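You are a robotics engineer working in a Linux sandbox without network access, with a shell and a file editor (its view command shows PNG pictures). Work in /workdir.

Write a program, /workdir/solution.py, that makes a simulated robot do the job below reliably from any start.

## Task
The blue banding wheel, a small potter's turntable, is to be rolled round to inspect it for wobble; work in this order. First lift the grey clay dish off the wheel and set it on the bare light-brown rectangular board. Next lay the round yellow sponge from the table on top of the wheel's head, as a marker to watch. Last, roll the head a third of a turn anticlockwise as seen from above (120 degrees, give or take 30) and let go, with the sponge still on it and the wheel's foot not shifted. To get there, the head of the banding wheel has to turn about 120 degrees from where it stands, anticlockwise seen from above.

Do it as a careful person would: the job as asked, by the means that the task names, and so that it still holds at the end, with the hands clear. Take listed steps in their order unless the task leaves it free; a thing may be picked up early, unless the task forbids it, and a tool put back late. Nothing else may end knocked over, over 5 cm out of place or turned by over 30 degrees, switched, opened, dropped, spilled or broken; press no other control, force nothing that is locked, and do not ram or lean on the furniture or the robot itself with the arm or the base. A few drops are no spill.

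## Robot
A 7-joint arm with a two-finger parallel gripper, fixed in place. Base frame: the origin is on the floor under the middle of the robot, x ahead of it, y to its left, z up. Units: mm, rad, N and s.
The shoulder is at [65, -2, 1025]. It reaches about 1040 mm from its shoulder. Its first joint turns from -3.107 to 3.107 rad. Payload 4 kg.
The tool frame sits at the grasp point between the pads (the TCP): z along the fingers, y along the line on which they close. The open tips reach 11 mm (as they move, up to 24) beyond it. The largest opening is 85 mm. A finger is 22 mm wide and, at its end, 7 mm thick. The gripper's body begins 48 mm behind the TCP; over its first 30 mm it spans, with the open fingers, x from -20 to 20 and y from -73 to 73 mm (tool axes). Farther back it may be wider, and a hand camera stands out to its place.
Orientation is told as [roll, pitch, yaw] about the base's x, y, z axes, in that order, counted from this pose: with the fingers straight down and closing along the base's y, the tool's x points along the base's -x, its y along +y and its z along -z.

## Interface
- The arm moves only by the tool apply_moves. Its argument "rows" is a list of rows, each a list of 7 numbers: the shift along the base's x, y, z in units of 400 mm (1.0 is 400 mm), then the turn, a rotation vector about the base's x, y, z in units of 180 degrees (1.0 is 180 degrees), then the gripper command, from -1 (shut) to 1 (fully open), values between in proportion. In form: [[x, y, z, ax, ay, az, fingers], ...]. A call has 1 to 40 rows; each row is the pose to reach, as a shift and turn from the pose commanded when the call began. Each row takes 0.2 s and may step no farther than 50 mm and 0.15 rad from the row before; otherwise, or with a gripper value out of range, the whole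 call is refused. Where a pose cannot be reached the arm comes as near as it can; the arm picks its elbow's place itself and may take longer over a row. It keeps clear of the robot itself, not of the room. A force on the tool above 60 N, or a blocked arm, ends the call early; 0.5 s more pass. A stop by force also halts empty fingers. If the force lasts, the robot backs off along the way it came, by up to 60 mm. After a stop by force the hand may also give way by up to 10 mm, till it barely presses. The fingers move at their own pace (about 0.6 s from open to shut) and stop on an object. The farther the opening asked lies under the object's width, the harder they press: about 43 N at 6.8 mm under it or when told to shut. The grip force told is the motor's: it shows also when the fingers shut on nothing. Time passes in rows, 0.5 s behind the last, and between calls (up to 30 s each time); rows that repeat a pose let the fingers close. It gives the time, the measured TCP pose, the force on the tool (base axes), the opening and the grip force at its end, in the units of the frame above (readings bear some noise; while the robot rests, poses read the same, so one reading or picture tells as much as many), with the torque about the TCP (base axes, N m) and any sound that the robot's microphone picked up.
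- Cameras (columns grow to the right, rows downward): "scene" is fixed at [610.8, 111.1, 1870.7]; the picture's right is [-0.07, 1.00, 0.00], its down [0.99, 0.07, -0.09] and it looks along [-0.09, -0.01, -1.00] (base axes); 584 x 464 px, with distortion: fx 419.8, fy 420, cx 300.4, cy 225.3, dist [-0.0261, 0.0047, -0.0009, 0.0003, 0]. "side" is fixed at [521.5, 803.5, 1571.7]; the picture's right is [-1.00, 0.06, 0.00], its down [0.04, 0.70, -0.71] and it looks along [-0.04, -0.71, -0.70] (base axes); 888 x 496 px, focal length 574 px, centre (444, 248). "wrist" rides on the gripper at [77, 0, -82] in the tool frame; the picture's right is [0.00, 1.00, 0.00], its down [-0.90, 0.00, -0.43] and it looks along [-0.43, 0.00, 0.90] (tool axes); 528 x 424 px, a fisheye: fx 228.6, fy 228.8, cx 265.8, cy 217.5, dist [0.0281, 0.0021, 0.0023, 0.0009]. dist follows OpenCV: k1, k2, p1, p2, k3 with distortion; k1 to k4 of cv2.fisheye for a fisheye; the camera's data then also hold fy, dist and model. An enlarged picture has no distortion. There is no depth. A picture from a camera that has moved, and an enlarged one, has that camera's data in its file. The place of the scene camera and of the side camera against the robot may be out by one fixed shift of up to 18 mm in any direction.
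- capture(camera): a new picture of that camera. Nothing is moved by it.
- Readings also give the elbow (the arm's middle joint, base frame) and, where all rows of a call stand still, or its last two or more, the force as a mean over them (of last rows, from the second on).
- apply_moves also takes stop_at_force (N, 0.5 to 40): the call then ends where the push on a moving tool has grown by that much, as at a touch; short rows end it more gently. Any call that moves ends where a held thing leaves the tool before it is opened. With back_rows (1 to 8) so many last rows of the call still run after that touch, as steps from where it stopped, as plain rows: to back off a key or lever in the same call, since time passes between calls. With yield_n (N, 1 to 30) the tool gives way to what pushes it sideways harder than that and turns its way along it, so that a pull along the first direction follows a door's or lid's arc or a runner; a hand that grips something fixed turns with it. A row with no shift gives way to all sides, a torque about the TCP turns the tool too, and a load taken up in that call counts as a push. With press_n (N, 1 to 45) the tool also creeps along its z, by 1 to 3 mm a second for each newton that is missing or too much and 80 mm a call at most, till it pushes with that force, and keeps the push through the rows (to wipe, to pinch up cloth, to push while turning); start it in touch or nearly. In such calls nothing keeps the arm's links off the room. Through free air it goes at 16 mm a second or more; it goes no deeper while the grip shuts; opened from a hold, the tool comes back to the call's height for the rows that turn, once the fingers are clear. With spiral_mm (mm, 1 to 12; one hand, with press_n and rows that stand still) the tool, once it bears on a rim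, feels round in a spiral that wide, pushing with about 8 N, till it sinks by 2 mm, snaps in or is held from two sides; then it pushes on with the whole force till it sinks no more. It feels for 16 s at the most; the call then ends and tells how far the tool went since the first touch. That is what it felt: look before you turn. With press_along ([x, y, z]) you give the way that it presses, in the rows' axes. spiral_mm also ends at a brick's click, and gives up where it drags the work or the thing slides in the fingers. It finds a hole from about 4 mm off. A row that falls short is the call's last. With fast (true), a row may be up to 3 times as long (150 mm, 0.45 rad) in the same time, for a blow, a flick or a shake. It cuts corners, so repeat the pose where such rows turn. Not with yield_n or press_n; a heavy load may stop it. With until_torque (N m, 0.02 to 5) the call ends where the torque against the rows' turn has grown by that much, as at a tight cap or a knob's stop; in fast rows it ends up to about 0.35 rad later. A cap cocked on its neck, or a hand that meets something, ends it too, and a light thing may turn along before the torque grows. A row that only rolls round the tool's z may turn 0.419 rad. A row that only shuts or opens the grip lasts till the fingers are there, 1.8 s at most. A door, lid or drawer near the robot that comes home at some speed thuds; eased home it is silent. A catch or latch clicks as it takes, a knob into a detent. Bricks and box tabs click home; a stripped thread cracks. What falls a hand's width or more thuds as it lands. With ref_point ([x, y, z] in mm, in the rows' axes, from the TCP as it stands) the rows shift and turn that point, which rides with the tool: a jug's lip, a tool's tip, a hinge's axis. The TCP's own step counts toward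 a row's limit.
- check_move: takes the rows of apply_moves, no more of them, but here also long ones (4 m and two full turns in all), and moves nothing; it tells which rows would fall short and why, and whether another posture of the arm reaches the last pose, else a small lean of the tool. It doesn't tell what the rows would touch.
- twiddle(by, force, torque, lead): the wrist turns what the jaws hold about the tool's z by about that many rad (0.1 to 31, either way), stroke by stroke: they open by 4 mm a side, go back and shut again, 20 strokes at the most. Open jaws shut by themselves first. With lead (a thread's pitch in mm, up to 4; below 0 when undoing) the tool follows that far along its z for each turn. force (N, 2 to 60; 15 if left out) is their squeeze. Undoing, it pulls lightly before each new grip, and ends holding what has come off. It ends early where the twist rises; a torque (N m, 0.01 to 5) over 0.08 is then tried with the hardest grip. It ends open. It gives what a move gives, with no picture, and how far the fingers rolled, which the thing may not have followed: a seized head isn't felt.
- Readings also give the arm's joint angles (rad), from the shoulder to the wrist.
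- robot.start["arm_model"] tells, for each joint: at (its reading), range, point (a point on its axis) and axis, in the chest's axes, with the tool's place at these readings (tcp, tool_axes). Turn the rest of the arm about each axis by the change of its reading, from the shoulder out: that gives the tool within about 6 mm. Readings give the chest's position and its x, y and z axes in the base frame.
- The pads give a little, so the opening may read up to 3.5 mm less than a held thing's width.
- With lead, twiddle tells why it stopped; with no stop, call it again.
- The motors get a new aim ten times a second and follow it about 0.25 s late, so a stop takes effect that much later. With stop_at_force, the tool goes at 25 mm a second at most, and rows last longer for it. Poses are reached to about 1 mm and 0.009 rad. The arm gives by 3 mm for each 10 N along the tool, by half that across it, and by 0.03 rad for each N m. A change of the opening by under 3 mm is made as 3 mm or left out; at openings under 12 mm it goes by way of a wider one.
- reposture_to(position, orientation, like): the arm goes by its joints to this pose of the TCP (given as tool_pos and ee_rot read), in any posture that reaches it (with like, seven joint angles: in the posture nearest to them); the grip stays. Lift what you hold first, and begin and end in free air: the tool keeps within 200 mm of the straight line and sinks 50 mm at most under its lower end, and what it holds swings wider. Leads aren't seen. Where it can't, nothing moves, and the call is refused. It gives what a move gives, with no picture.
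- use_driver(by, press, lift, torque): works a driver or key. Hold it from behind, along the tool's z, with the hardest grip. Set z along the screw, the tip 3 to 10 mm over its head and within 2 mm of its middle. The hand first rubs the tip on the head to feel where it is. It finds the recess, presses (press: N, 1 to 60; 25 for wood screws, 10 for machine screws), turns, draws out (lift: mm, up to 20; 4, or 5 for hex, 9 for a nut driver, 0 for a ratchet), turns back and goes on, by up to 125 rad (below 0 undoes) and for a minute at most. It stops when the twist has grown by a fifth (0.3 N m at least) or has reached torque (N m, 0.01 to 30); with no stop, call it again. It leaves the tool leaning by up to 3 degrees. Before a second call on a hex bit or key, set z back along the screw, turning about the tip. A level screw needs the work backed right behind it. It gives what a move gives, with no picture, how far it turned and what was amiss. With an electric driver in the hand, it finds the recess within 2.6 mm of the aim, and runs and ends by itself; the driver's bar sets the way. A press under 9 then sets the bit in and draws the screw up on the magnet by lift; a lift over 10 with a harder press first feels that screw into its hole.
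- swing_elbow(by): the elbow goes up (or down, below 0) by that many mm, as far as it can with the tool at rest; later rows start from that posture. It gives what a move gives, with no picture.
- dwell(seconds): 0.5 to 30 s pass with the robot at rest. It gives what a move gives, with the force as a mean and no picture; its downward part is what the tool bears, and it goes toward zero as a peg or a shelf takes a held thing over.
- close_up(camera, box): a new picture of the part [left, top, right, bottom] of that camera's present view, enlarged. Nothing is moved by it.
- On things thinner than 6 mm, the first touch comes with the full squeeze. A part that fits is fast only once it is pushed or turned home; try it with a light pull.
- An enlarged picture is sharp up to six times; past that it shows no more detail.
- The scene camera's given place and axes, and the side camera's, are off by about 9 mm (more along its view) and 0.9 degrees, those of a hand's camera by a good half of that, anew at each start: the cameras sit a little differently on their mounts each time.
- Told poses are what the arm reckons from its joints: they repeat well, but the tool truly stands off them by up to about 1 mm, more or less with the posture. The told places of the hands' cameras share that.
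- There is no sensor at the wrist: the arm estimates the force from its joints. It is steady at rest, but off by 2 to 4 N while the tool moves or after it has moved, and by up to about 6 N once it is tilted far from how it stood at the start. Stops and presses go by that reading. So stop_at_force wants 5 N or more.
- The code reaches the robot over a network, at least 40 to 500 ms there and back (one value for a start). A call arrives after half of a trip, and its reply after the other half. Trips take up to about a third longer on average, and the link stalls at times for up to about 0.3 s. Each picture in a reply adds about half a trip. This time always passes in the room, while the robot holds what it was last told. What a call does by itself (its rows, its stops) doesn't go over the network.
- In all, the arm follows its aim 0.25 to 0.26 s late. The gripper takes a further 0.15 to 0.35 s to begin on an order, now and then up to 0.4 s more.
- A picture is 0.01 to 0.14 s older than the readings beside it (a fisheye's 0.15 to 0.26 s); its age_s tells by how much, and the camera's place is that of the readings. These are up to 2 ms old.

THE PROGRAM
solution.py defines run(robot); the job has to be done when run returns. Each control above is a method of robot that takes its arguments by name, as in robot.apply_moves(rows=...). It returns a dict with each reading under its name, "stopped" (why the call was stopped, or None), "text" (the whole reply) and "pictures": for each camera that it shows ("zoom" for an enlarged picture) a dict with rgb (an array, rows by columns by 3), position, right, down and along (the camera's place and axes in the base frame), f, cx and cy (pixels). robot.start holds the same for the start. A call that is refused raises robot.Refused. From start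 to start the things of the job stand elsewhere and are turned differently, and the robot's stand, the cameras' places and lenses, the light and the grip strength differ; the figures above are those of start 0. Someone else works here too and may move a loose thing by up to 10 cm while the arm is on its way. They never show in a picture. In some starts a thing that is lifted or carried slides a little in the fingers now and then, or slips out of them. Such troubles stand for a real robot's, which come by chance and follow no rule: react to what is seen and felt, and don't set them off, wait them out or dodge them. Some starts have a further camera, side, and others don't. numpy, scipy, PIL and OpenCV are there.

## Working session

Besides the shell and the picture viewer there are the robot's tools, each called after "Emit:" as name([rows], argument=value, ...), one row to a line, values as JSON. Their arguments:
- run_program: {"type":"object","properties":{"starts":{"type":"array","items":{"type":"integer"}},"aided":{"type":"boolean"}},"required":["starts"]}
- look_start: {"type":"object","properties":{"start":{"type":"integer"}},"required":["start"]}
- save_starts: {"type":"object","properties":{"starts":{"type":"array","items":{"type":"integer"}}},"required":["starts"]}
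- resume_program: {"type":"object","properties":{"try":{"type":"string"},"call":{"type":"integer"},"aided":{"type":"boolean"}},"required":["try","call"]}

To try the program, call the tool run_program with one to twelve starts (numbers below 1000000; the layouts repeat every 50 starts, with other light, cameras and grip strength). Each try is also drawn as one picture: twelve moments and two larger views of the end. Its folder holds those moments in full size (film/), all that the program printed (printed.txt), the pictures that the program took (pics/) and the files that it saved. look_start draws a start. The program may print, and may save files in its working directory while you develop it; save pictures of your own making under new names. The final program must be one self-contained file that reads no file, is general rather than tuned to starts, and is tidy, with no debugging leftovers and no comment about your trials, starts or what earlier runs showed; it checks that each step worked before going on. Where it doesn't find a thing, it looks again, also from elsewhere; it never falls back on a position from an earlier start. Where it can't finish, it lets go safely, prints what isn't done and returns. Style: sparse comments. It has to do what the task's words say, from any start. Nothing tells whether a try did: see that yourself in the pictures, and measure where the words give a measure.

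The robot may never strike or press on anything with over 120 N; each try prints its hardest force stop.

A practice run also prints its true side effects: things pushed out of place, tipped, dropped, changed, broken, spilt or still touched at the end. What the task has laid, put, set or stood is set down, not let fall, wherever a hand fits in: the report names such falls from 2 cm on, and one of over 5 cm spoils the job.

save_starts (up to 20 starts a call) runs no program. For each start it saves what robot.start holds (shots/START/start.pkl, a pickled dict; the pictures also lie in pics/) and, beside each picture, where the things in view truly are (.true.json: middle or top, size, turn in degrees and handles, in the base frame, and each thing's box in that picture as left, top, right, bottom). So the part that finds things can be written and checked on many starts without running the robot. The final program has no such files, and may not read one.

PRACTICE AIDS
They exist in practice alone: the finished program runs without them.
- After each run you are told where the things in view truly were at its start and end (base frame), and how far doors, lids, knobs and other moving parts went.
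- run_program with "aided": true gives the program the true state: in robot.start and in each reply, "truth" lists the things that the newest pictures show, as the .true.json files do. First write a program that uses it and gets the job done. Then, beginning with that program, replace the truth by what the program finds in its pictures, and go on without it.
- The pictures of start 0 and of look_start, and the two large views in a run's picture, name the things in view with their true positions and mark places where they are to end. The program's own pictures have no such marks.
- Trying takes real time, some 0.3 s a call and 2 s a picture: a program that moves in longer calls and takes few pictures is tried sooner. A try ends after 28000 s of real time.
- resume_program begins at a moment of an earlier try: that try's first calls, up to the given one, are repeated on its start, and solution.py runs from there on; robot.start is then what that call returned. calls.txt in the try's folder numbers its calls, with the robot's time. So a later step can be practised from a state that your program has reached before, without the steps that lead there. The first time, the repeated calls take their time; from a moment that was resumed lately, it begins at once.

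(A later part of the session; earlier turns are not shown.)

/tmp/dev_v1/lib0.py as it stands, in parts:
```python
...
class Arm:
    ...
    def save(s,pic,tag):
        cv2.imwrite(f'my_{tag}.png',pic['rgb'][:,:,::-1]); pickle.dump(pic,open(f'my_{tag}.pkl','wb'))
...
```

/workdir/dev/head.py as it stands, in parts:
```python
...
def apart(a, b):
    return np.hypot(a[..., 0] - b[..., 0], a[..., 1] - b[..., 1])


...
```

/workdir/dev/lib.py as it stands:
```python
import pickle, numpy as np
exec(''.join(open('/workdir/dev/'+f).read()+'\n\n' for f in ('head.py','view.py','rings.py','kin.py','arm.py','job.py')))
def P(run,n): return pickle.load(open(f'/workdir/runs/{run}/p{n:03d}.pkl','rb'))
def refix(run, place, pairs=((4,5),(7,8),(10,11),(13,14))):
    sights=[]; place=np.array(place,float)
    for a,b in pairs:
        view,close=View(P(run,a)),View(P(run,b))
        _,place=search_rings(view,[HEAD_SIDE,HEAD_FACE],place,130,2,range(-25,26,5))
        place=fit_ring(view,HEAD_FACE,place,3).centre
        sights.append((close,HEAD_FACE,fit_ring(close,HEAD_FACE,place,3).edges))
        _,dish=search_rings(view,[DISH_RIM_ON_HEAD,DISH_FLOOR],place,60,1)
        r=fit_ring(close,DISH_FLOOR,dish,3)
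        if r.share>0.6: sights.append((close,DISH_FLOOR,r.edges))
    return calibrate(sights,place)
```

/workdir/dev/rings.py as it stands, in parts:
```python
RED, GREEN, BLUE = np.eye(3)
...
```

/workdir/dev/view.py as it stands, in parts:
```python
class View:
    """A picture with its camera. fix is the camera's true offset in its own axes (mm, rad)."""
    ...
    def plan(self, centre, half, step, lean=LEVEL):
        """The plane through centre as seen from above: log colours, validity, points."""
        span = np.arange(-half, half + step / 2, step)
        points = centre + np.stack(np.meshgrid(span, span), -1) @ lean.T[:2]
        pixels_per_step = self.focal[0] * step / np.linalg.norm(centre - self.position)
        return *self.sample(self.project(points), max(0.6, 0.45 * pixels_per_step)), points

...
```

Emit:
run_program(starts=[150,151,152,153,154,155,156,157], aided=true)

```text
start 150: the program ran to its end; ended at 213 s after 107 calls; force stops 0; side effects: none; picture: runs/018_start150/film.png
truly, at the start (base frame, mm): clay dish middle [700.0, 396.0, 892.0], turned -90.0 degrees; spare board middle [508.0, 63.0, 783.0], turned -177.0 degrees; round sponge middle [881.0, -120.0, 798.0]; banding wheel top [700.0, 396.0, 880.0], turned -90.0 degrees; head of the banding wheel middle [700.0, 396.0, 871.0], turned to -0.0 degrees (shut 0.0, open 360.0)
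truly, at the end (base frame, mm): clay dish middle [511.0, 49.0, 799.0], turned -12.0 degrees; spare board middle [508.0, 63.0, 783.0], turned -177.0 degrees; round sponge middle [698.0, 425.0, 898.0]; banding wheel top [700.0, 396.0, 880.0], turned 28.0 degrees; head of the banding wheel middle [700.0, 396.0, 871.0], turned to 118.4 degrees (shut 0.0, open 360.0); banding wheel middle [700.0, 396.0, 811.0], turned -90.0 degrees; rolling pin middle [831.0, 148.0, 801.0], turned 45.0 degrees
truly, parts that move: head of the banding wheel turns from 0 (shut) to 360 (open) degrees: -0 at the start, -0 to 120.8 on the way, 118.4 at the end; lever of the tile press turns from 0 (shut) to 88 (open) degrees: -0 at the start, -0 to -0 on the way, -0 at the end; lifting knob of the tile press slides from 0 (shut) to 10 (open) mm: -0 at the start, -0 to -0 on the way, -0 at the end
{'dropsponge': 0.6, 'dropdish': 2.1}
The head has turned by 114 degrees.
calls 107

start 151: the program ran to its end; ended at 214 s after 106 calls; force stops 0; side effects: none; picture: runs/018_start151/film.png
truly, at the start (base frame, mm): clay dish middle [843.0, 365.0, 892.0], turned -90.0 degrees; spare board middle [416.0, 82.0, 783.0], turned 57.0 degrees; round sponge middle [831.0, -70.0, 798.0]; banding wheel top [843.0, 365.0, 880.0], turned -90.0 degrees; head of the banding wheel middle [843.0, 365.0, 871.0], turned to -0.0 degrees (shut 0.0, open 360.0)
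truly, at the end (base frame, mm): clay dish middle [425.0, 91.0, 799.0], turned -67.0 degrees; spare board middle [416.0, 82.0, 783.0], turned 57.0 degrees; round sponge middle [846.0, 394.0, 898.0]; banding wheel top [843.0, 365.0, 880.0], turned 29.0 degrees; head of the banding wheel middle [843.0, 365.0, 871.0], turned to 118.9 degrees (shut 0.0, open 360.0); banding wheel middle [843.0, 365.0, 811.0], turned -90.0 degrees; lever of the tile press middle [957.0, 545.0, 834.0], turned to -0.0 degrees (shut 0.0, open 88.0); rolling pin middle [967.0, 122.0, 801.0], turned 44.0 degrees; lifting knob of the tile press middle [1000.0, 516.0, 809.0], slid to -0.0 (shut 0.0, open 10.0)
truly, parts that move: head of the banding wheel turns from 0 (shut) to 360 (open) degrees: -0 at the start, -0.9 to 119.8 on the way, 118.9 at the end; lever of the tile press turns from 0 (shut) to 88 (open) degrees: -0 at the start, -0 to -0 on the way, -0 at the end; lifting knob of the tile press slides from 0 (shut) to 10 (open) mm: -0 at the start, -0 to -0 on the way, -0 at the end
{'dropsponge': 0.45, 'dropdish': 1.0}
The head has turned by 117 degrees.
calls 106

start 152: the program ran to its end; ended at 221 s after 106 calls; force stops 0; side effects: none; picture: runs/018_start152/film.png
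truly, at the start (base frame, mm): clay dish middle [810.0, 415.0, 892.0], turned -90.0 degrees; spare board middle [531.0, 303.0, 783.0], turned 24.0 degrees; round sponge middle [831.0, -20.0, 798.0]; banding wheel top [810.0, 415.0, 880.0], turned -90.0 degrees; head of the banding wheel middle [810.0, 415.0, 871.0], turned to -0.0 degrees (shut 0.0, open 360.0); clay scrap middle [708.0, -55.0, 792.0], turned -87.0 degrees; clay scrap middle [679.0, -75.0, 783.0], turned -90.0 degrees; clay scrap middle [720.0, -53.0, 783.0], turned -90.0 degrees; clay scrap middle [749.0, -22.0, 783.0], turned -90.0 degrees; clay scrap middle [748.0, -49.0, 790.0], turned -90.0 degrees; clay scrap middle [748.0, -53.0, 783.0], turned -90.0 degrees; clay scrap middle [747.0, -92.0, 783.0], turned -90.0 degrees
truly, at the end (base frame, mm): clay dish middle [525.0, 313.0, 799.0], turned -102.0 degrees; spare board middle [531.0, 303.0, 783.0], turned 24.0 degrees; round sponge middle [807.0, 440.0, 898.0]; banding wheel top [810.0, 415.0, 880.0], turned 31.0 degrees; head of the banding wheel middle [810.0, 415.0, 871.0], turned to 120.7 degrees (shut 0.0, open 360.0); banding wheel middle [810.0, 415.0, 811.0], turned -90.0 degrees; rolling pin middle [936.0, 170.0, 801.0], turned 44.0 degrees; lever of the tile press middle [957.0, 595.0, 834.0], turned to -0.0 degrees (shut 0.0, open 88.0); lifting knob of the tile press middle [1000.0, 566.0, 809.0], slid to -0.0 (shut 0.0, open 10.0)
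truly, parts that move: head of the banding wheel turns from 0 (shut) to 360 (open) degrees: -0 at the start, -0.4 to 121.5 on the way, 120.7 at the end; lever of the tile press turns from 0 (shut) to 88 (open) degrees: -0 at the start, -0 to -0 on the way, -0 at the end; lifting knob of the tile press slides from 0 (shut) to 10 (open) mm: -0 at the start, -0 to -0 on the way, -0 at the end
{'dropsponge': 0.45, 'dropdish': 1.0}
The head has turned by 116 degrees.
calls 106

start 153: the program ran to its end; ended at 186 s after 101 calls; force stops 0; side effects: none; picture: runs/018_start153/film.png
truly, at the start (base frame, mm): clay dish middle [799.0, 315.0, 892.0], turned -90.0 degrees; spare board middle [446.0, 73.0, 783.0], turned 101.0 degrees; round sponge middle [881.0, -120.0, 798.0]; banding wheel top [799.0, 315.0, 880.0], turned -90.0 degrees; head of the banding wheel middle [799.0, 315.0, 871.0], turned to -0.0 degrees (shut 0.0, open 360.0)
truly, at the end (base frame, mm): clay dish middle [451.0, 57.0, 799.0], turned -129.0 degrees; spare board middle [446.0, 73.0, 783.0], turned 101.0 degrees; round sponge middle [749.0, 158.0, 798.0]; banding wheel top [799.0, 315.0, 880.0], turned -91.0 degrees; head of the banding wheel middle [799.0, 315.0, 871.0], turned to -0.8 degrees (shut 0.0, open 360.0); banding wheel middle [799.0, 315.0, 811.0], turned -90.0 degrees; rolling pin middle [923.0, 72.0, 801.0], turned 44.0 degrees; clay scrap middle [758.0, -155.0, 792.0], turned -87.0 degrees; clay scrap middle [799.0, -122.0, 783.0], turned -90.0 degrees; clay scrap middle [770.0, -153.0, 783.0], turned -90.0 degrees; clay scrap middle [729.0, -175.0, 783.0], turned -90.0 degrees; clay scrap middle [798.0, -149.0, 790.0], turned -90.0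 degrees; clay scrap middle [798.0, -153.0, 783.0], turned -90.0 degrees; clay scrap middle [848.0, -143.0, 783.0], turned -90.0 degrees; clay scrap middle [834.0, -162.0, 783.0], turned -90.0 degrees; clay scrap middle [830.0, -168.0, 789.0], turned -89.0 degrees
truly, parts that move: head of the banding wheel turns from 0 (shut) to 360 (open) degrees: -0 at the start, -0.8 to -0 on the way, -0.8 at the end; lever of the tile press turns from 0 (shut) to 88 (open) degrees: -0 at the start, -0 to -0 on the way, -0 at the end; lifting knob of the tile press slides from 0 (shut) to 10 (open) mm: -0 at the start, -0 to -0 on the way, -0 at the end
{'dropsponge': 0.6, 'dropdish': 2.1}
Stopped: the sponge was not found. Not done: lay the sponge on the wheel, turn the head.
calls 101

start 154: the program ran to its end; ended at 233 s after 108 calls; force stops 0; side effects: none; picture: runs/018_start154/film.png
truly, at the start (base frame, mm): clay dish middle [528.0, 415.0, 892.0], turned -90.0 degrees; spare board middle [341.0, 69.0, 783.0], turned 79.0 degrees; round sponge middle [781.0, -20.0, 798.0]; banding wheel top [528.0, 415.0, 880.0], turned -90.0 degrees; head of the banding wheel middle [528.0, 415.0, 871.0], turned to -0.0 degrees (shut 0.0, open 360.0)
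truly, at the end (base frame, mm): clay dish middle [349.0, 73.0, 799.0], turned -76.0 degrees; spare board middle [341.0, 69.0, 783.0], turned 79.0 degrees; round sponge middle [522.0, 443.0, 898.0]; banding wheel top [528.0, 415.0, 880.0], turned 27.0 degrees; head of the banding wheel middle [528.0, 415.0, 871.0], turned to 117.4 degrees (shut 0.0, open 360.0); banding wheel middle [528.0, 415.0, 811.0], turned -90.0 degrees; rolling pin middle [653.0, 172.0, 801.0], turned 44.0 degrees
truly, parts that move: head of the banding wheel turns from 0 (shut) to 360 (open) degrees: -0 at the start, -0 to 119.3 on the way, 117.4 at the end; lever of the tile press turns from 0 (shut) to 88 (open) degrees: -0 at the start, -0 to -0 on the way, -0 at the end; lifting knob of the tile press slides from 0 (shut) to 10 (open) mm: -0 at the start, -0 to -0 on the way, -0 at the end
{'dropsponge': 0.7, 'dropdish': 1.6}
The head has turned by 114 degrees.
calls 108

start 155: the program ran to its end; ended at 241 s after 105 calls; force stops 0; side effects: rolling pin was pushed out of place; picture: runs/018_start155/film.png
truly, at the start (base frame, mm): clay dish middle [725.0, 315.0, 892.0], turned -90.0 degrees; spare board middle [442.0, 58.0, 783.0], turned 148.0 degrees; round sponge middle [831.0, -120.0, 798.0]; banding wheel top [725.0, 315.0, 880.0], turned -90.0 degrees; head of the banding wheel middle [725.0, 315.0, 871.0], turned to -0.0 degrees (shut 0.0, open 360.0)
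truly, at the end (base frame, mm): clay dish middle [443.0, 57.0, 799.0], turned -93.0 degrees; spare board middle [439.0, 55.0, 783.0], turned 147.0 degrees; round sponge middle [728.0, 343.0, 898.0]; banding wheel top [725.0, 315.0, 880.0], turned 19.0 degrees; head of the banding wheel middle [725.0, 315.0, 871.0], turned to 109.1 degrees (shut 0.0, open 360.0); banding wheel middle [725.0, 315.0, 811.0], turned -90.0 degrees; rolling pin middle [853.0, 70.0, 801.0], turned 41.0 degrees; lever of the tile press middle [957.0, 495.0, 834.0], turned to -0.0 degrees (shut 0.0, open 88.0)
truly, parts that move: head of the banding wheel turns from 0 (shut) to 360 (open) degrees: -0 at the start, -10.3 to 110.1 on the way, 109.1 at the end; lever of the tile press turns from 0 (shut) to 88 (open) degrees: -0 at the start, -0 to -0 on the way, -0 at the end; lifting knob of the tile press slides from 0 (shut) to 10 (open) mm: -0 at the start, -0 to -0 on the way, -0 at the end
{'dropsponge': 0.2, 'dropdish': 0.5}
The head has turned by 115 degrees.
calls 105

start 156: the program ran to its end; ended at 226 s after 107 calls; force stops 0; side effects: none; picture: runs/018_start156/film.png
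truly, at the start (base frame, mm): clay dish middle [737.0, 415.0, 892.0], turned -90.0 degrees; spare board middle [401.0, 290.0, 783.0], turned 136.0 degrees; round sponge middle [831.0, -20.0, 798.0]; banding wheel top [737.0, 415.0, 880.0], turned -90.0 degrees; head of the banding wheel middle [737.0, 415.0, 871.0], turned to -0.0 degrees (shut 0.0, open 360.0); clay scrap middle [679.0, -76.0, 783.0], turned -90.0 degrees; clay scrap middle [708.0, -55.0, 792.0], turned -87.0 degrees
truly, at the end (base frame, mm): clay dish middle [407.0, 261.0, 799.0], turned -106.0 degrees; spare board middle [401.0, 290.0, 783.0], turned 136.0 degrees; round sponge middle [735.0, 438.0, 898.0]; banding wheel top [737.0, 415.0, 880.0], turned 26.0 degrees; head of the banding wheel middle [737.0, 415.0, 871.0], turned to 116.2 degrees (shut 0.0, open 360.0); banding wheel middle [737.0, 415.0, 811.0], turned -90.0 degrees; rolling pin middle [859.0, 174.0, 801.0], turned 44.0 degrees; lever of the tile press middle [957.0, 595.0, 834.0], turned to -0.0 degrees (shut 0.0, open 88.0)
truly, parts that move: head of the banding wheel turns from 0 (shut) to 360 (open) degrees: -0 at the start, -1.3 to 118.3 on the way, 116.2 at the end; lever of the tile press turns from 0 (shut) to 88 (open) degrees: -0 at the start, -0 to -0 on the way, -0 at the end; lifting knob of the tile press slides from 0 (shut) to 10 (open) mm: -0 at the start, -0 to -0 on the way, -0 at the end
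{'dropsponge': 0.45, 'dropdish': 1.0}
The head has turned by 112 degrees.
calls 107

start 157: the program ran to its end; ended at 212 s after 106 calls; force stops 0; side effects: none; picture: runs/018_start157/film.png
truly, at the start (base frame, mm): clay dish middle [669.0, 365.0, 892.0], turned -90.0 degrees; spare board middle [508.0, 128.0, 783.0], turned -1.0 degrees; round sponge middle [881.0, -70.0, 798.0]; banding wheel top [669.0, 365.0, 880.0], turned -90.0 degrees; head of the banding wheel middle [669.0, 365.0, 871.0], turned to -0.0 degrees (shut 0.0, open 360.0)
truly, at the end (base frame, mm): clay dish middle [496.0, 149.0, 799.0], turned -66.0 degrees; spare board middle [508.0, 128.0, 783.0], turned -1.0 degrees; round sponge middle [667.0, 391.0, 898.0]; banding wheel top [669.0, 365.0, 880.0], turned 31.0 degrees; head of the banding wheel middle [669.0, 365.0, 871.0], turned to 121.1 degrees (shut 0.0, open 360.0); banding wheel middle [669.0, 365.0, 811.0], turned -90.0 degrees; rolling pin middle [793.0, 122.0, 801.0], turned 44.0 degrees
truly, parts that move: head of the banding wheel turns from 0 (shut) to 360 (open) degrees: -0 at the start, -0 to 123.2 on the way, 121.1 at the end; lever of the tile press turns from 0 (shut) to 88 (open) degrees: -0 at the start, -0 to -0 on the way, -0 at the end; lifting knob of the tile press slides from 0 (shut) to 10 (open) mm: -0 at the start, -0 to -0 on the way, -0 at the end
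{'dropsponge': 0.7, 'dropdish': 1.6}
The head has turned by 114 degrees.
calls 106
```

View /workdir/runs/018_start153/film.png

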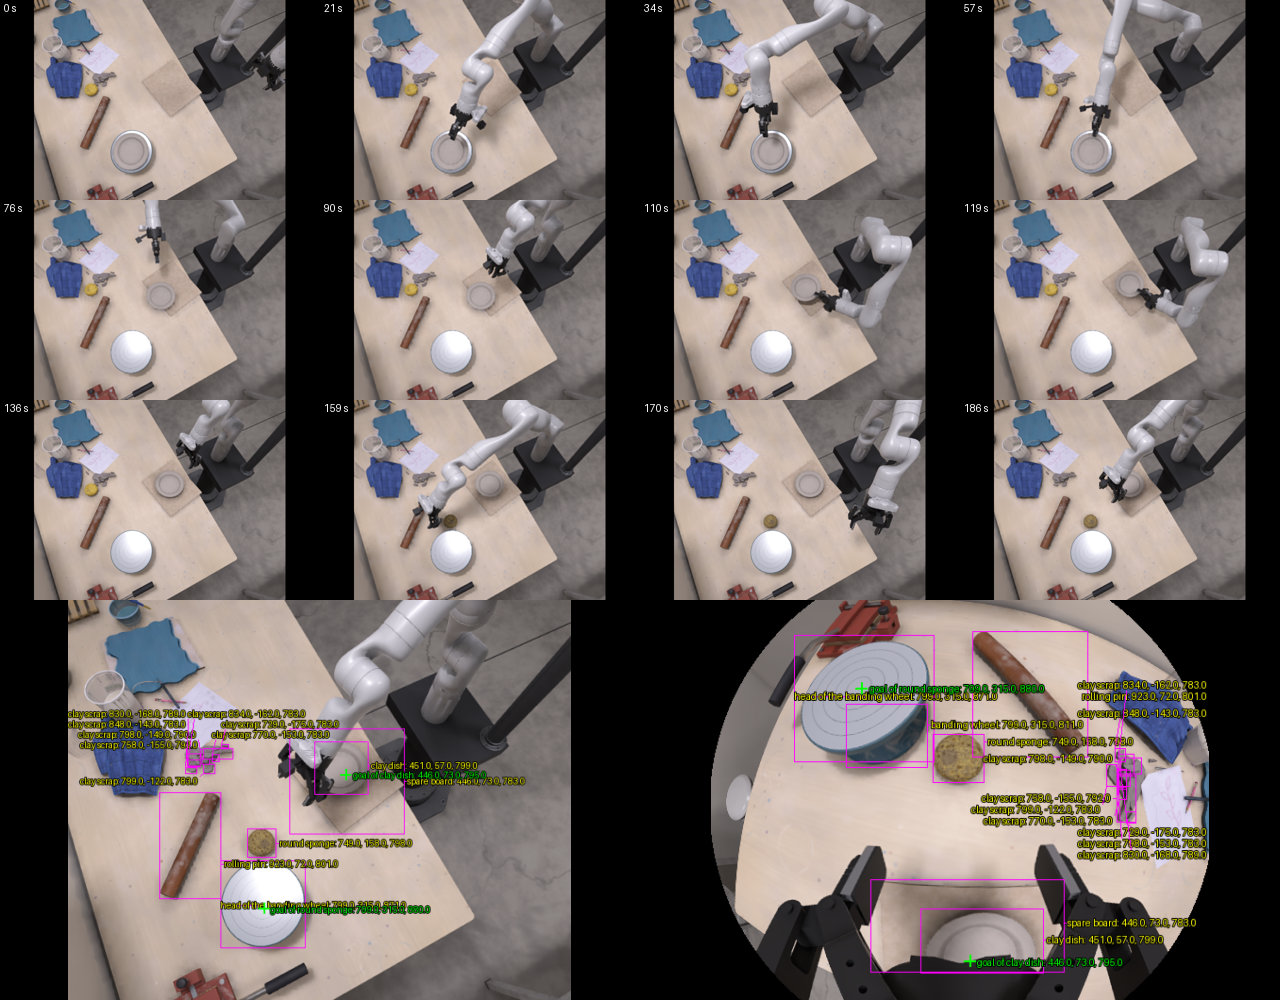

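```bash
cd /workdir/runs && grep -v "search_rings\|fit_ring\|  T \(clay\|spare\|banding\|head\)\|rim_share" 018_start153/log.txt | sed -n '/pick_sponge/,$p' | sed 's/ q \[.*//' | cut -c1-150 | head -50; ls 018_start153/pics | grep png | tail -22 | tr '\n' ' '
```

```text
    ** pick_sponge -> True
72 apply_moves 8 {} t 151.2 [877.5, -118.3, 948.1] [0.001, 0.7, -3.013] F [-0.3, -0.4, -0.9] gap 53.5 5.1
73 apply_moves 14 {} t 154.5 [842.0, 130.9, 948.2] [0.003, 0.7, -3.013] F [0.8, -0.8, -0.2] gap 53.5 5.0
74 apply_moves 3 {} t 156.3 [842.0, 130.7, 948.4] [0.003, 0.7, -3.013] F [0.7, -0.8, -0.4] gap 85.1 0.0
75 apply_moves 3 {} t 157.9 [842.0, 130.8, 948.4] [0.003, 0.7, -3.013] F [0.9, -0.8, -0.1] gap 52.4 0.0
76 apply_moves 3 {} t 159.5 [842.0, 130.7, 948.4] [0.003, 0.7, -3.013] F [0.8, -0.8, -0.3] gap 85.1 0.1
77 apply_moves 6 {} t 161.2 [797.4, 124.7, 1002.1] [0.003, 0.7, -3.013] F [-0.5, 0.1, -0.9] gap 85.1 0.2
78 reposture_to 0 {} t 163.3 [711.2, 275.1, 1016.9] [-0.004, 0.614, -2.735] F [-0.8, -1.5, -0.8] gap 85.1 0.0
79 capture {'camera': 'wrist'}
       T round sponge [749.0, 158.0, 798.0] 
    ** wheel_in -> [800.14, 315.37, 878.48]
    search_sponge -> None
    ** sponge_in -> None
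80 capture {'camera': 'scene'}
       T round sponge [749.0, 158.0, 798.0] 
    search_sponge -> None
81 capture {'camera': 'side'}
       T round sponge [749.0, 158.0, 798.0] 
    search_sponge -> ([749.14, 156.33, 797.98], 69.24)
82 reposture_to 0 {} t 167.0 [612.7, 124.1, 998.4] [0.002, 0.612, -2.913] F [-0.1, -0.7, 0.0] gap 85.1 0.1
83 capture {'camera': 'wrist'}
       T round sponge [749.0, 158.0, 798.0] 
    search_sponge -> None
    ** sponge_in -> None
84 reposture_to 0 {} t 169.6 [424.9, 427.0, 1119.0] [0.007, 0.699, -2.265] F [-0.1, -1.1, -1.5] gap 85.1 0.1
85 capture {'camera': 'scene'}
       T round sponge [749.0, 158.0, 798.0] 
    search_sponge -> None
86 capture {'camera': 'side'}
       T round sponge [749.0, 158.0, 798.0] 
    search_sponge -> ([749.14, 156.33, 797.98], 69.24)
87 reposture_to 0 {} t 172.5 [612.5, 125.2, 998.0] [-0.003, 0.613, -2.92] F [-1.8, -1.2, -0.9] gap 85.1 0.1
88 capture {'camera': 'wrist'}
       T round sponge [749.0, 158.0, 798.0] 
    search_sponge -> None
    ** sponge_in -> None
89 capture {'camera': 'wrist'}
       T round sponge [749.0, 158.0, 798.0] 
    search_sponge -> None
90 reposture_to 0 {} t 174.4 [625.1, -2.3, 1118.7] [-0.002, 0.7, 3.14] F [-0.1, 1.1, -0.1] gap 85.1 0.1
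91 capture {'camera': 'scene'}
       T round sponge [749.0, 158.0, 798.0] 
    search_sponge -> None
92 capture {'camera': 'side'}
       T round sponge [749.0, 158.0, 798.0] 
    search_sponge -> ([749.14, 156.33, 797.98], 69.24)
93 reposture_to 0 {} t 177.1 [612.9, 124.2, 998.9] [-0.003, 0.614, -2.918] F [0.2, 0.1, -0.6] gap 85.1 0.1
94 capture {'camera': 'wrist'}
       T round sponge [749.0, 158.0, 798.0] 
    search_sponge -> None
067_scene.png 079_wrist.png 080_zoom.png 081_scene.png 083_wrist.png 087_wrist.png 099_wrist.png 100_scene.png 101_side.png 103_wrist.png 105_scene.png 106_side.png 108_wrist.png 109_wrist.png 111_scene.png 112_side.png 114_wrist.png 115_wrist.png 117_scene.png 118_side.png 120_wrist.png 121_wrist.png 
```

```bash
cd /workdir/dev && cat > t18.py <<'E'
from lib import *
from PIL import Image
tiles=[]
for run,n,c in (('018_start153',83,[749,158,798]),('018_start153',79,[749,158,798]),('018_start153',80,[749,158,798]),('018_start153',81,[749,158,798]),('018_start153',66,[881,-120,798])):
    try: v=View(P(run,n))
    except Exception as e: print(e); continue
    col,valid,pts=v.plan(np.array(c,float),120,1)
    y=cv2.GaussianBlur(col@(GREEN-BLUE),(0,0),1.5); r=cv2.GaussianBlur(col@(RED-GREEN),(0,0),1.5)
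    d=apart(pts,np.array(c,float))
    print(run,n,'in',np.percentile(y[d<28],[5,25,50,75,95]).round(2),np.percentile(r[d<28],[5,50,95]).round(2),'out',np.percentile(y[(d>55)&(d<70)],[5,50,95]).round(2),np.percentile(r[(d>55)&(d<70)],[5,50,95]).round(2))
    tiles.append(np.vstack([np.clip(np.exp(col)-8,0,255),np.repeat(np.clip(y*300,0,255)[...,None],3,2),np.repeat(np.clip((y-r)*300+50,0,255)[...,None],3,2)]))
Image.fromarray(np.hstack(tiles).astype(np.uint8)).save('/tmp/sp.png')
E
grep -n "capture" ../runs/018_start153/log.txt | sed -n '18,24p'; python3 t18.py
```

```text
292:80 capture {'camera': 'scene'}
300:81 capture {'camera': 'side'}
309:83 capture {'camera': 'wrist'}
319:85 capture {'camera': 'scene'}
326:86 capture {'camera': 'side'}
334:88 capture {'camera': 'wrist'}
343:89 capture {'camera': 'wrist'}
018_start153 83 in [0.22 0.32 0.35 0.38 0.41] [0.11 0.13 0.15] out [0.04 0.04 0.05] [0.05 0.06 0.07]
018_start153 79 in [-0.05  0.    0.04  0.27  0.37] [0.   0.06 0.14] out [-0.06  0.04  0.05] [-0.05  0.05  0.07]
018_start153 80 in [-0.11 -0.07  0.07  0.3   0.35] [-0.02  0.07  0.14] out [-0.08  0.    0.04] [-0.02  0.02  0.07]
018_start153 81 in [0.32 0.38 0.4  0.43 0.48] [0.17 0.19 0.23] out [0.06 0.07 0.08] [0.11 0.12 0.13]
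018_start153 66 in [0.57 0.61 0.64 0.66 0.73] [0.11 0.12 0.17] out [-0.04  0.05  0.07] [0.04 0.06 0.07]
```

View /tmp/sp.png

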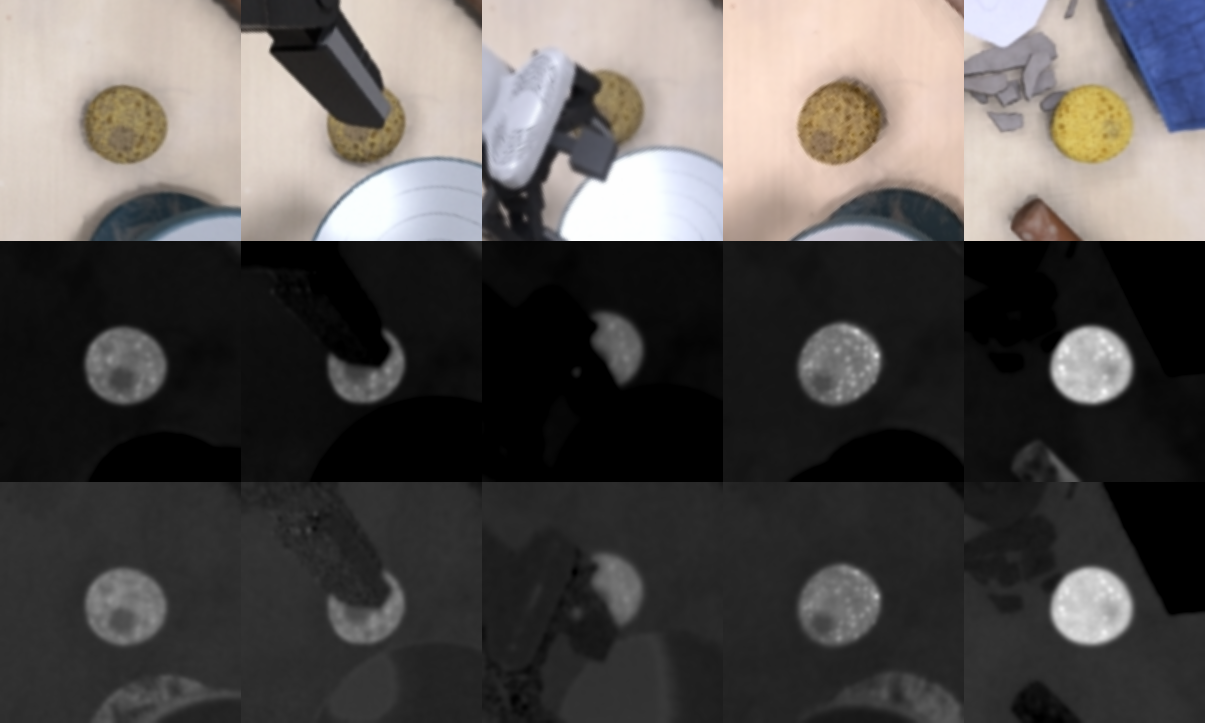

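View /workdir/runs/018_start155/film.png

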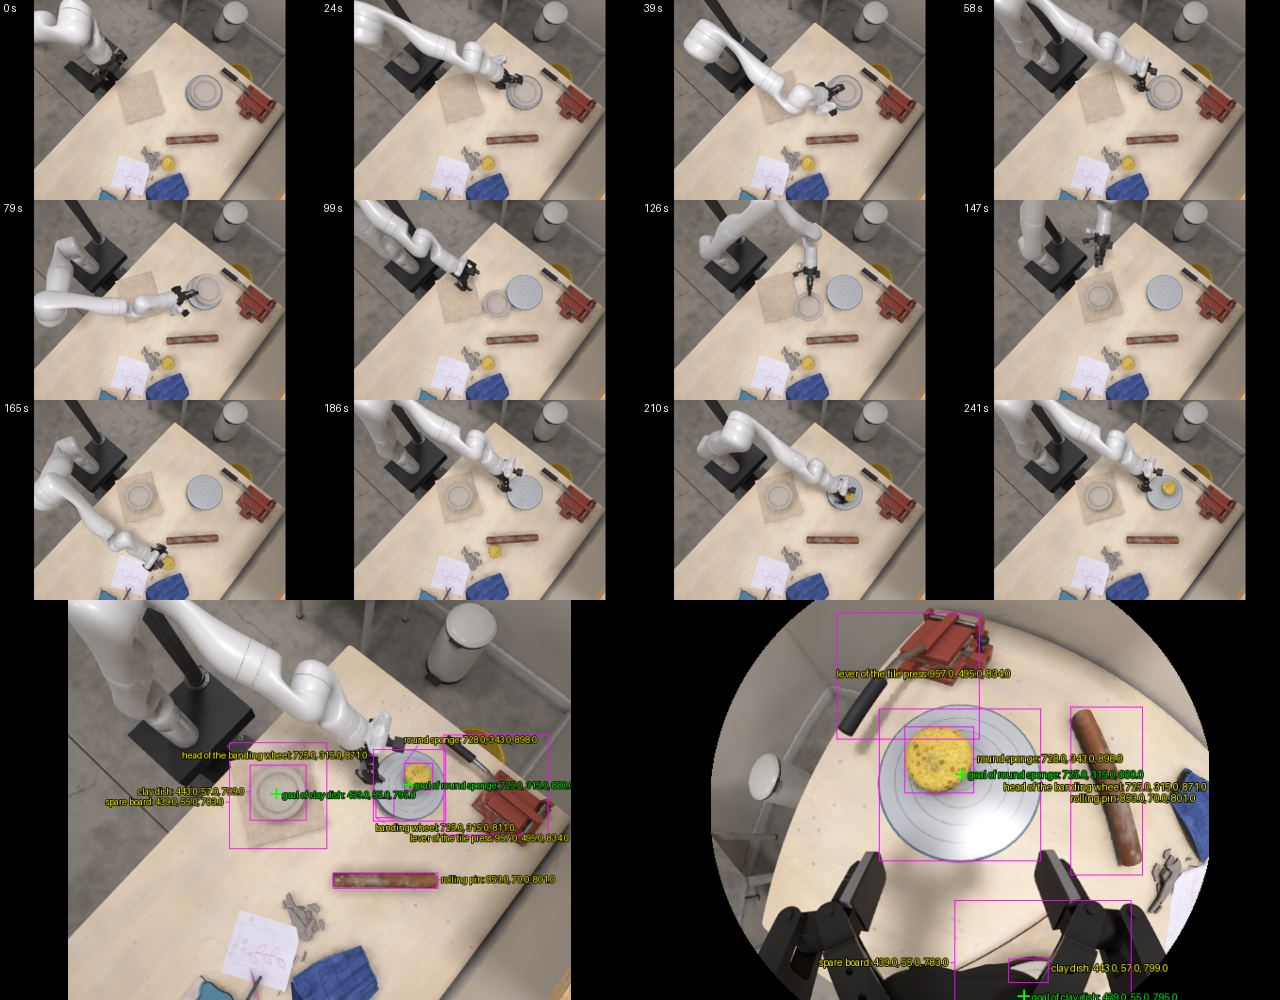

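```bash
cd /workdir/runs && grep -v "search_rings\|fit_ring\|  T \(spare\|banding\|head\)\|rim_share\|search_" 018_start155/log.txt | sed -n '/lift_dish/,$p' | sed 's/ q \[[^]]*\]//; s/capture {.camera.: //' | cut -c1-140 | grep -v "^[0-9]* 'wrist\|close_up" | uniq | awk 'NR<=70' | grep -v "T clay dish \[443"
```

```text
    ** lift_dish -> True
29 apply_moves 6 {} t 81.3 [636.7, 158.4, 961.0] [-1.028, -0.001, 2.617] F [-0.4, -1.0, -2.5] gap 5.9 33.1   
30 apply_moves 3 {} t 83.5 [636.9, 158.7, 960.5] [-1.026, 0.002, 2.616] F [-1.8, -1.3, 0.7] gap 85.1 0.1   
31 apply_moves 1 {} t 84.5 [626.3, 139.9, 973.8] [-1.025, 0.003, 2.614] F [-0.6, -1.3, -0.8] gap 85.1 0.0   
32 apply_moves 3 {} t 86.9 [626.1, 140.0, 973.7] [-1.026, 0.002, 2.616] F [-0.9, -1.1, -0.7] gap 0.0 27.7   
33 apply_moves 3 {} t 88.7 [626.1, 140.0, 973.7] [-1.026, 0.002, 2.616] F [-0.9, -1.1, -0.7] gap 18.2 0.1   
34 apply_moves 2 {} t 89.9 [620.1, 130.3, 973.9] [-1.026, 0.002, 2.616] F [-1.3, -1.6, -1.0] gap 18.2 0.1   
35 apply_moves 7 {} t 92.0 [603.3, 99.8, 994.6] [-1.026, 0.002, 2.616] F [0.3, 0.3, -0.6] gap 18.2 0.1   
36 apply_moves 3 {} t 94.2 [603.3, 99.9, 994.4] [-1.026, 0.002, 2.616] F [0.4, 0.6, -0.6] gap 85.1 0.0   
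37 reposture_to 0 {} t 98.8 [494.3, 152.8, 998.5] [0.005, 0.698, -2.802] F [0.0, -2.1, 0.7] gap 85.1 0.1   
       T clay dish [646.0, 175.0, 792.0] 0
       T round sponge [831.0, -120.0, 798.0] 
       T clay dish [646.0, 175.0, 792.0] 0
       T round sponge [831.0, -120.0, 798.0] 
    ** inspect_dish -> ([648.46, 174.19, 778.28], arr(3, 3), View)
    ** dish_route -> (-0.87, -1.05, (([572.47, 189.42, 867.14], arr(3, 3)), ([487.77, 156.16, 867.14], arr(3, 3)), ([403.41, 122.41, 867.14]
40 apply_moves 3 {} t 103.9 [494.4, 152.7, 998.3] [0.007, 0.698, -2.802] F [-0.1, -2.1, 0.7] gap 18.2 0.1   
41 reposture_to 0 {} t 112.4 [554.9, 285.4, 998.6] [-1.029, -0.002, 0.695] F [1.8, -0.1, 1.0] gap 18.2 0.1   
42 apply_moves 6 {} t 114.4 [555.6, 286.1, 853.4] [-1.032, 0.0, 0.7] F [3.2, -1.6, 0.8] gap 18.2 0.0   
       T clay dish [646.0, 175.0, 792.0] 0
       T round sponge [831.0, -120.0, 798.0] 
44 apply_moves 6 {'stop_at_force': 9} t 117.6 [574.1, 261.2, 821.1] [-1.029, 0.0, 0.7] F [1.2, -2.0, 1.7] gap 18.2 0.1   
45 apply_moves 5 {'stop_at_force': 9} t 119.6 [588.3, 246.2, 808.2] [-1.029, 0.0, 0.7] F [1.8, -0.1, 1.7] gap 18.2 0.1   
46 apply_moves 5 {'stop_at_force': 9} t 121.7 [597.8, 235.0, 808.2] [-1.028, 0.002, 0.693] F [2.1, -0.8, 1.1] gap 18.2 0.3   
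47 apply_moves 3 {} t 123.5 [597.8, 235.0, 807.8] [-1.028, 0.002, 0.693] F [1.9, -0.7, 1.8] gap 5.0 31.5   
    ** pick_dish -> True
48 apply_moves 9 {} t 126.1 [572.6, 188.7, 867.5] [-1.03, 0.0, 0.696] F [2.3, 0.3, -2.1] gap 5.0 31.5   
    ** lift_dish -> True
49 apply_moves 5 {} t 127.9 [487.3, 156.7, 867.7] [-1.033, -0.004, 0.618] F [2.1, -0.4, -0.9] gap 5.0 31.3   
50 apply_moves 5 {} t 129.7 [403.8, 122.8, 866.7] [-1.03, 0.005, 0.525] F [1.9, -1.6, -0.7] gap 5.0 32.0   
       T clay dish [445.0, 50.0, 849.0] 5
       T round sponge [831.0, -120.0, 798.0] 
52 'scene'}
       T clay dish [445.0, 50.0, 849.0] 4
       T round sponge [831.0, -120.0, 798.0] 
53 apply_moves 2 {} t 134.0 [401.6, 130.2, 842.8] [-1.026, 0.0, 0.52] F [2.2, -0.4, -1.0] gap 5.0 32.1   
54 apply_moves 12 {'stop_at_force': 14} t 137.2 [401.8, 129.3, 814.7] [-1.031, 0.0, 0.518] F [2.1, -1.1, 0.3] gap 5.0 31.2   
    ** set_dish_down -> True
55 apply_moves 3 {} t 139.0 [401.7, 129.2, 814.7] [-1.031, 0.0, 0.527] F [1.4, -1.7, 1.1] gap 18.2 0.0   
56 apply_moves 2 {} t 140.2 [394.8, 139.4, 813.8] [-1.031, 0.0, 0.529] F [2.8, -2.4, 0.0] gap 18.2 0.1   
57 apply_moves 7 {} t 142.4 [377.8, 169.4, 835.0] [-1.031, 0.0, 0.529] F [1.0, -0.7, 0.7] gap 18.2 0.0   
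58 apply_moves 7 {} t 144.6 [377.1, 169.1, 998.3] [-1.03, 0.0, 0.527] F [2.9, -0.6, 0.4] gap 18.2 0.0   
59 apply_moves 3 {} t 146.8 [377.7, 169.1, 998.1] [-1.032, 0.0, 0.52] F [2.8, -0.4, -0.1] gap 84.8 0.0   
60 reposture_to 0 {} t 154.2 [364.8, 44.6, 998.7] [0.002, 0.347, -3.006] F [-1.3, -0.6, -0.4] gap 84.8 0.0   
       T round sponge [831.0, -120.0, 798.0] 
       T round sponge [831.0, -120.0, 798.0] 
    ** inspect_dish -> ([444.36, 55.96, 785.28], arr(3, 3), View)
63 'scene'}
       T round sponge [831.0, -120.0, 798.0] 
64 reposture_to 0 {} t 159.9 [701.3, -99.3, 998.2] [0.004, 0.607, 2.988] F [0.4, -1.0, -0.5] gap 84.8 0.0   
       T round sponge [831.0, -120.0, 798.0] 
    ** sponge_in -> [834.43, -120.24, 797.78]
66 reposture_to 0 {} t 163.0 [783.1, -126.0, 997.8] [-0.003, 0.698, -3.038] F [-1.5, -1.4, -1.1] gap 84.8 0.1   
67 apply_moves 6 {} t 165.0 [783.0, -125.4, 859.2] [-0.002, 0.698, -3.038] F [1.5, -0.2, -0.4] gap 84.8 0.1   
       T round sponge [831.0, -120.0, 798.0] 
69 apply_moves 10 {'stop_at_force': 8} t 169.4 [830.0, -120.1, 804.4] [-0.002, 0.698, -3.038] F [-0.5, 0.3, 1.7] gap 84.8 0.0   
70 apply_moves 3 {} t 171.4 [829.7, -120.1, 804.9] [0.009, 0.703, -3.032] F [-0.5, -1.0, 0.7] gap 53.5 4.6   
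    ** pick_sponge -> True
71 apply_moves 8 {} t 173.8 [830.5, -120.2, 948.8] [0.009, 0.703, -3.032] F [0.2, -1.6, 0.4] gap 53.1 4.7   
72 apply_moves 5 {} t 175.5 [812.2, -36.7, 948.2] [0.009, 0.703, -3.032] F [-0.8, 0.4, 0.4] gap 53.1 5.4   
73 apply_moves 3 {} t 177.3 [812.3, -36.8, 948.1] [-0.002, 0.698, -3.038] F [0.2, -0.6, -0.3] gap 85.1 0.0   
74 apply_moves 3 {} t 179.3 [812.3, -36.8, 948.2] [-0.002, 0.698, -3.038] F [0.4, -0.4, -0.3] gap 52.5 0.0   
75 apply_moves 3 {} t 181.1 [812.3, -36.7, 948.2] [0.007, 0.703, -3.031] F [1.3, -0.6, 0.0] gap 85.1 0.0   
76 apply_moves 6 {} t 183.1 [767.1, -41.2, 1001.5] [0.007, 0.705, -3.033] F [0.6, -0.5, 1.6] gap 85.1 0.1   
77 reposture_to 0 {} t 185.6 [638.5, 272.4, 1017.7] [-0.002, 0.614, -2.705] F [-1.4, -1.1, 0.4] gap 85.1 0.1   
```

```bash
cd /workdir/runs && sed -n '/^77 /,/lay_sponge/p' 018_start155/log.txt | grep -v "search_rings\|fit_ring\|  T \(spare\|banding\|head\|clay\)\|rim_share" | sed 's/ q \[[^]]*\]//' | cut -c1-150; cd ../dev; python3 - <<'E'
from lib import *
from PIL import Image
import re
t=open('/workdir/runs/018_start155/log.txt').read()
ns=[int(n) for n in re.findall(r"(\d+) capture \{'camera': 'wrist",t) if 78<int(n)<92]
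print(ns)
Image.fromarray(np.hstack([P('018_start155',n)['rgb'][:330,60:470] for n in ns[:3]])).save('/tmp/sp.png')
E
```

```text
77 reposture_to 0 {} t 185.6 [638.5, 272.4, 1017.7] [-0.002, 0.614, -2.705] F [-1.4, -1.1, 0.4] gap 85.1 0.1   
78 capture {'camera': 'wrist'}
       T round sponge [819.0, -45.0, 798.0] 
    ** wheel_in -> [727.05, 314.29, 878.28]
    search_sponge -> None
    ** sponge_in -> None
79 capture {'camera': 'scene'}
       T round sponge [819.0, -45.0, 798.0] 
    search_sponge -> ([826.97, -44.28, 797.78], 75.80)
80 reposture_to 0 {} t 189.1 [686.5, -36.0, 998.4] [-0.007, 0.611, 3.073] F [0.6, 1.2, 0.5] gap 85.1 0.0   
81 capture {'camera': 'wrist'}
       T round sponge [819.0, -45.0, 798.0] 
    search_sponge -> ([821.5, -44.76, 797.78], 76.64)
    ** sponge_in -> [821.5, -44.76, 797.78]
82 reposture_to 0 {} t 191.1 [770.2, -41.2, 998.1] [0.002, 0.693, 3.081] F [1.3, 1.2, -0.5] gap 85.1 0.0   
83 apply_moves 6 {} t 193.1 [770.6, -42.0, 859.6] [-0.005, 0.702, 3.075] F [0.8, 1.0, -0.2] gap 85.1 0.2   
84 capture {'camera': 'wrist'}
       T round sponge [819.0, -45.0, 798.0] 
    search_sponge -> ([821.49, -45.05, 797.78], 78.04)
85 apply_moves 10 {'stop_at_force': 8} t 197.5 [816.6, -44.6, 804.2] [0.003, 0.7, 3.081] F [0.2, -1.0, -0.3] gap 85.1 0.1   
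86 apply_moves 3 {} t 199.3 [818.8, -42.3, 809.5] [-0.009, 0.703, 3.07] F [1.8, 1.6, 4.8] gap 54.1 6.7   
    ** pick_sponge -> True
87 apply_moves 8 {} t 201.7 [816.7, -45.1, 943.5] [0.003, 0.7, 3.08] F [-0.2, 0.3, 0.2] gap 53.5 5.0   
88 apply_moves 19 {} t 206.3 [743.8, 297.9, 947.7] [0.004, 0.697, -2.697] F [0.2, -0.4, -0.1] gap 53.5 5.0   
89 capture {'camera': 'wrist'}
       T round sponge [749.0, 300.0, 935.0] 
    ** wheel_in -> [727.43, 314.72, 878.28]
90 apply_moves 9 {'stop_at_force': 8} t 209.7 [745.2, 297.5, 905.3] [-0.007, 0.696, -2.703] F [-0.7, -0.3, 1.8] gap 54.1 5.5   
    ** lay_sponge -> True
[81, 84, 89]
```

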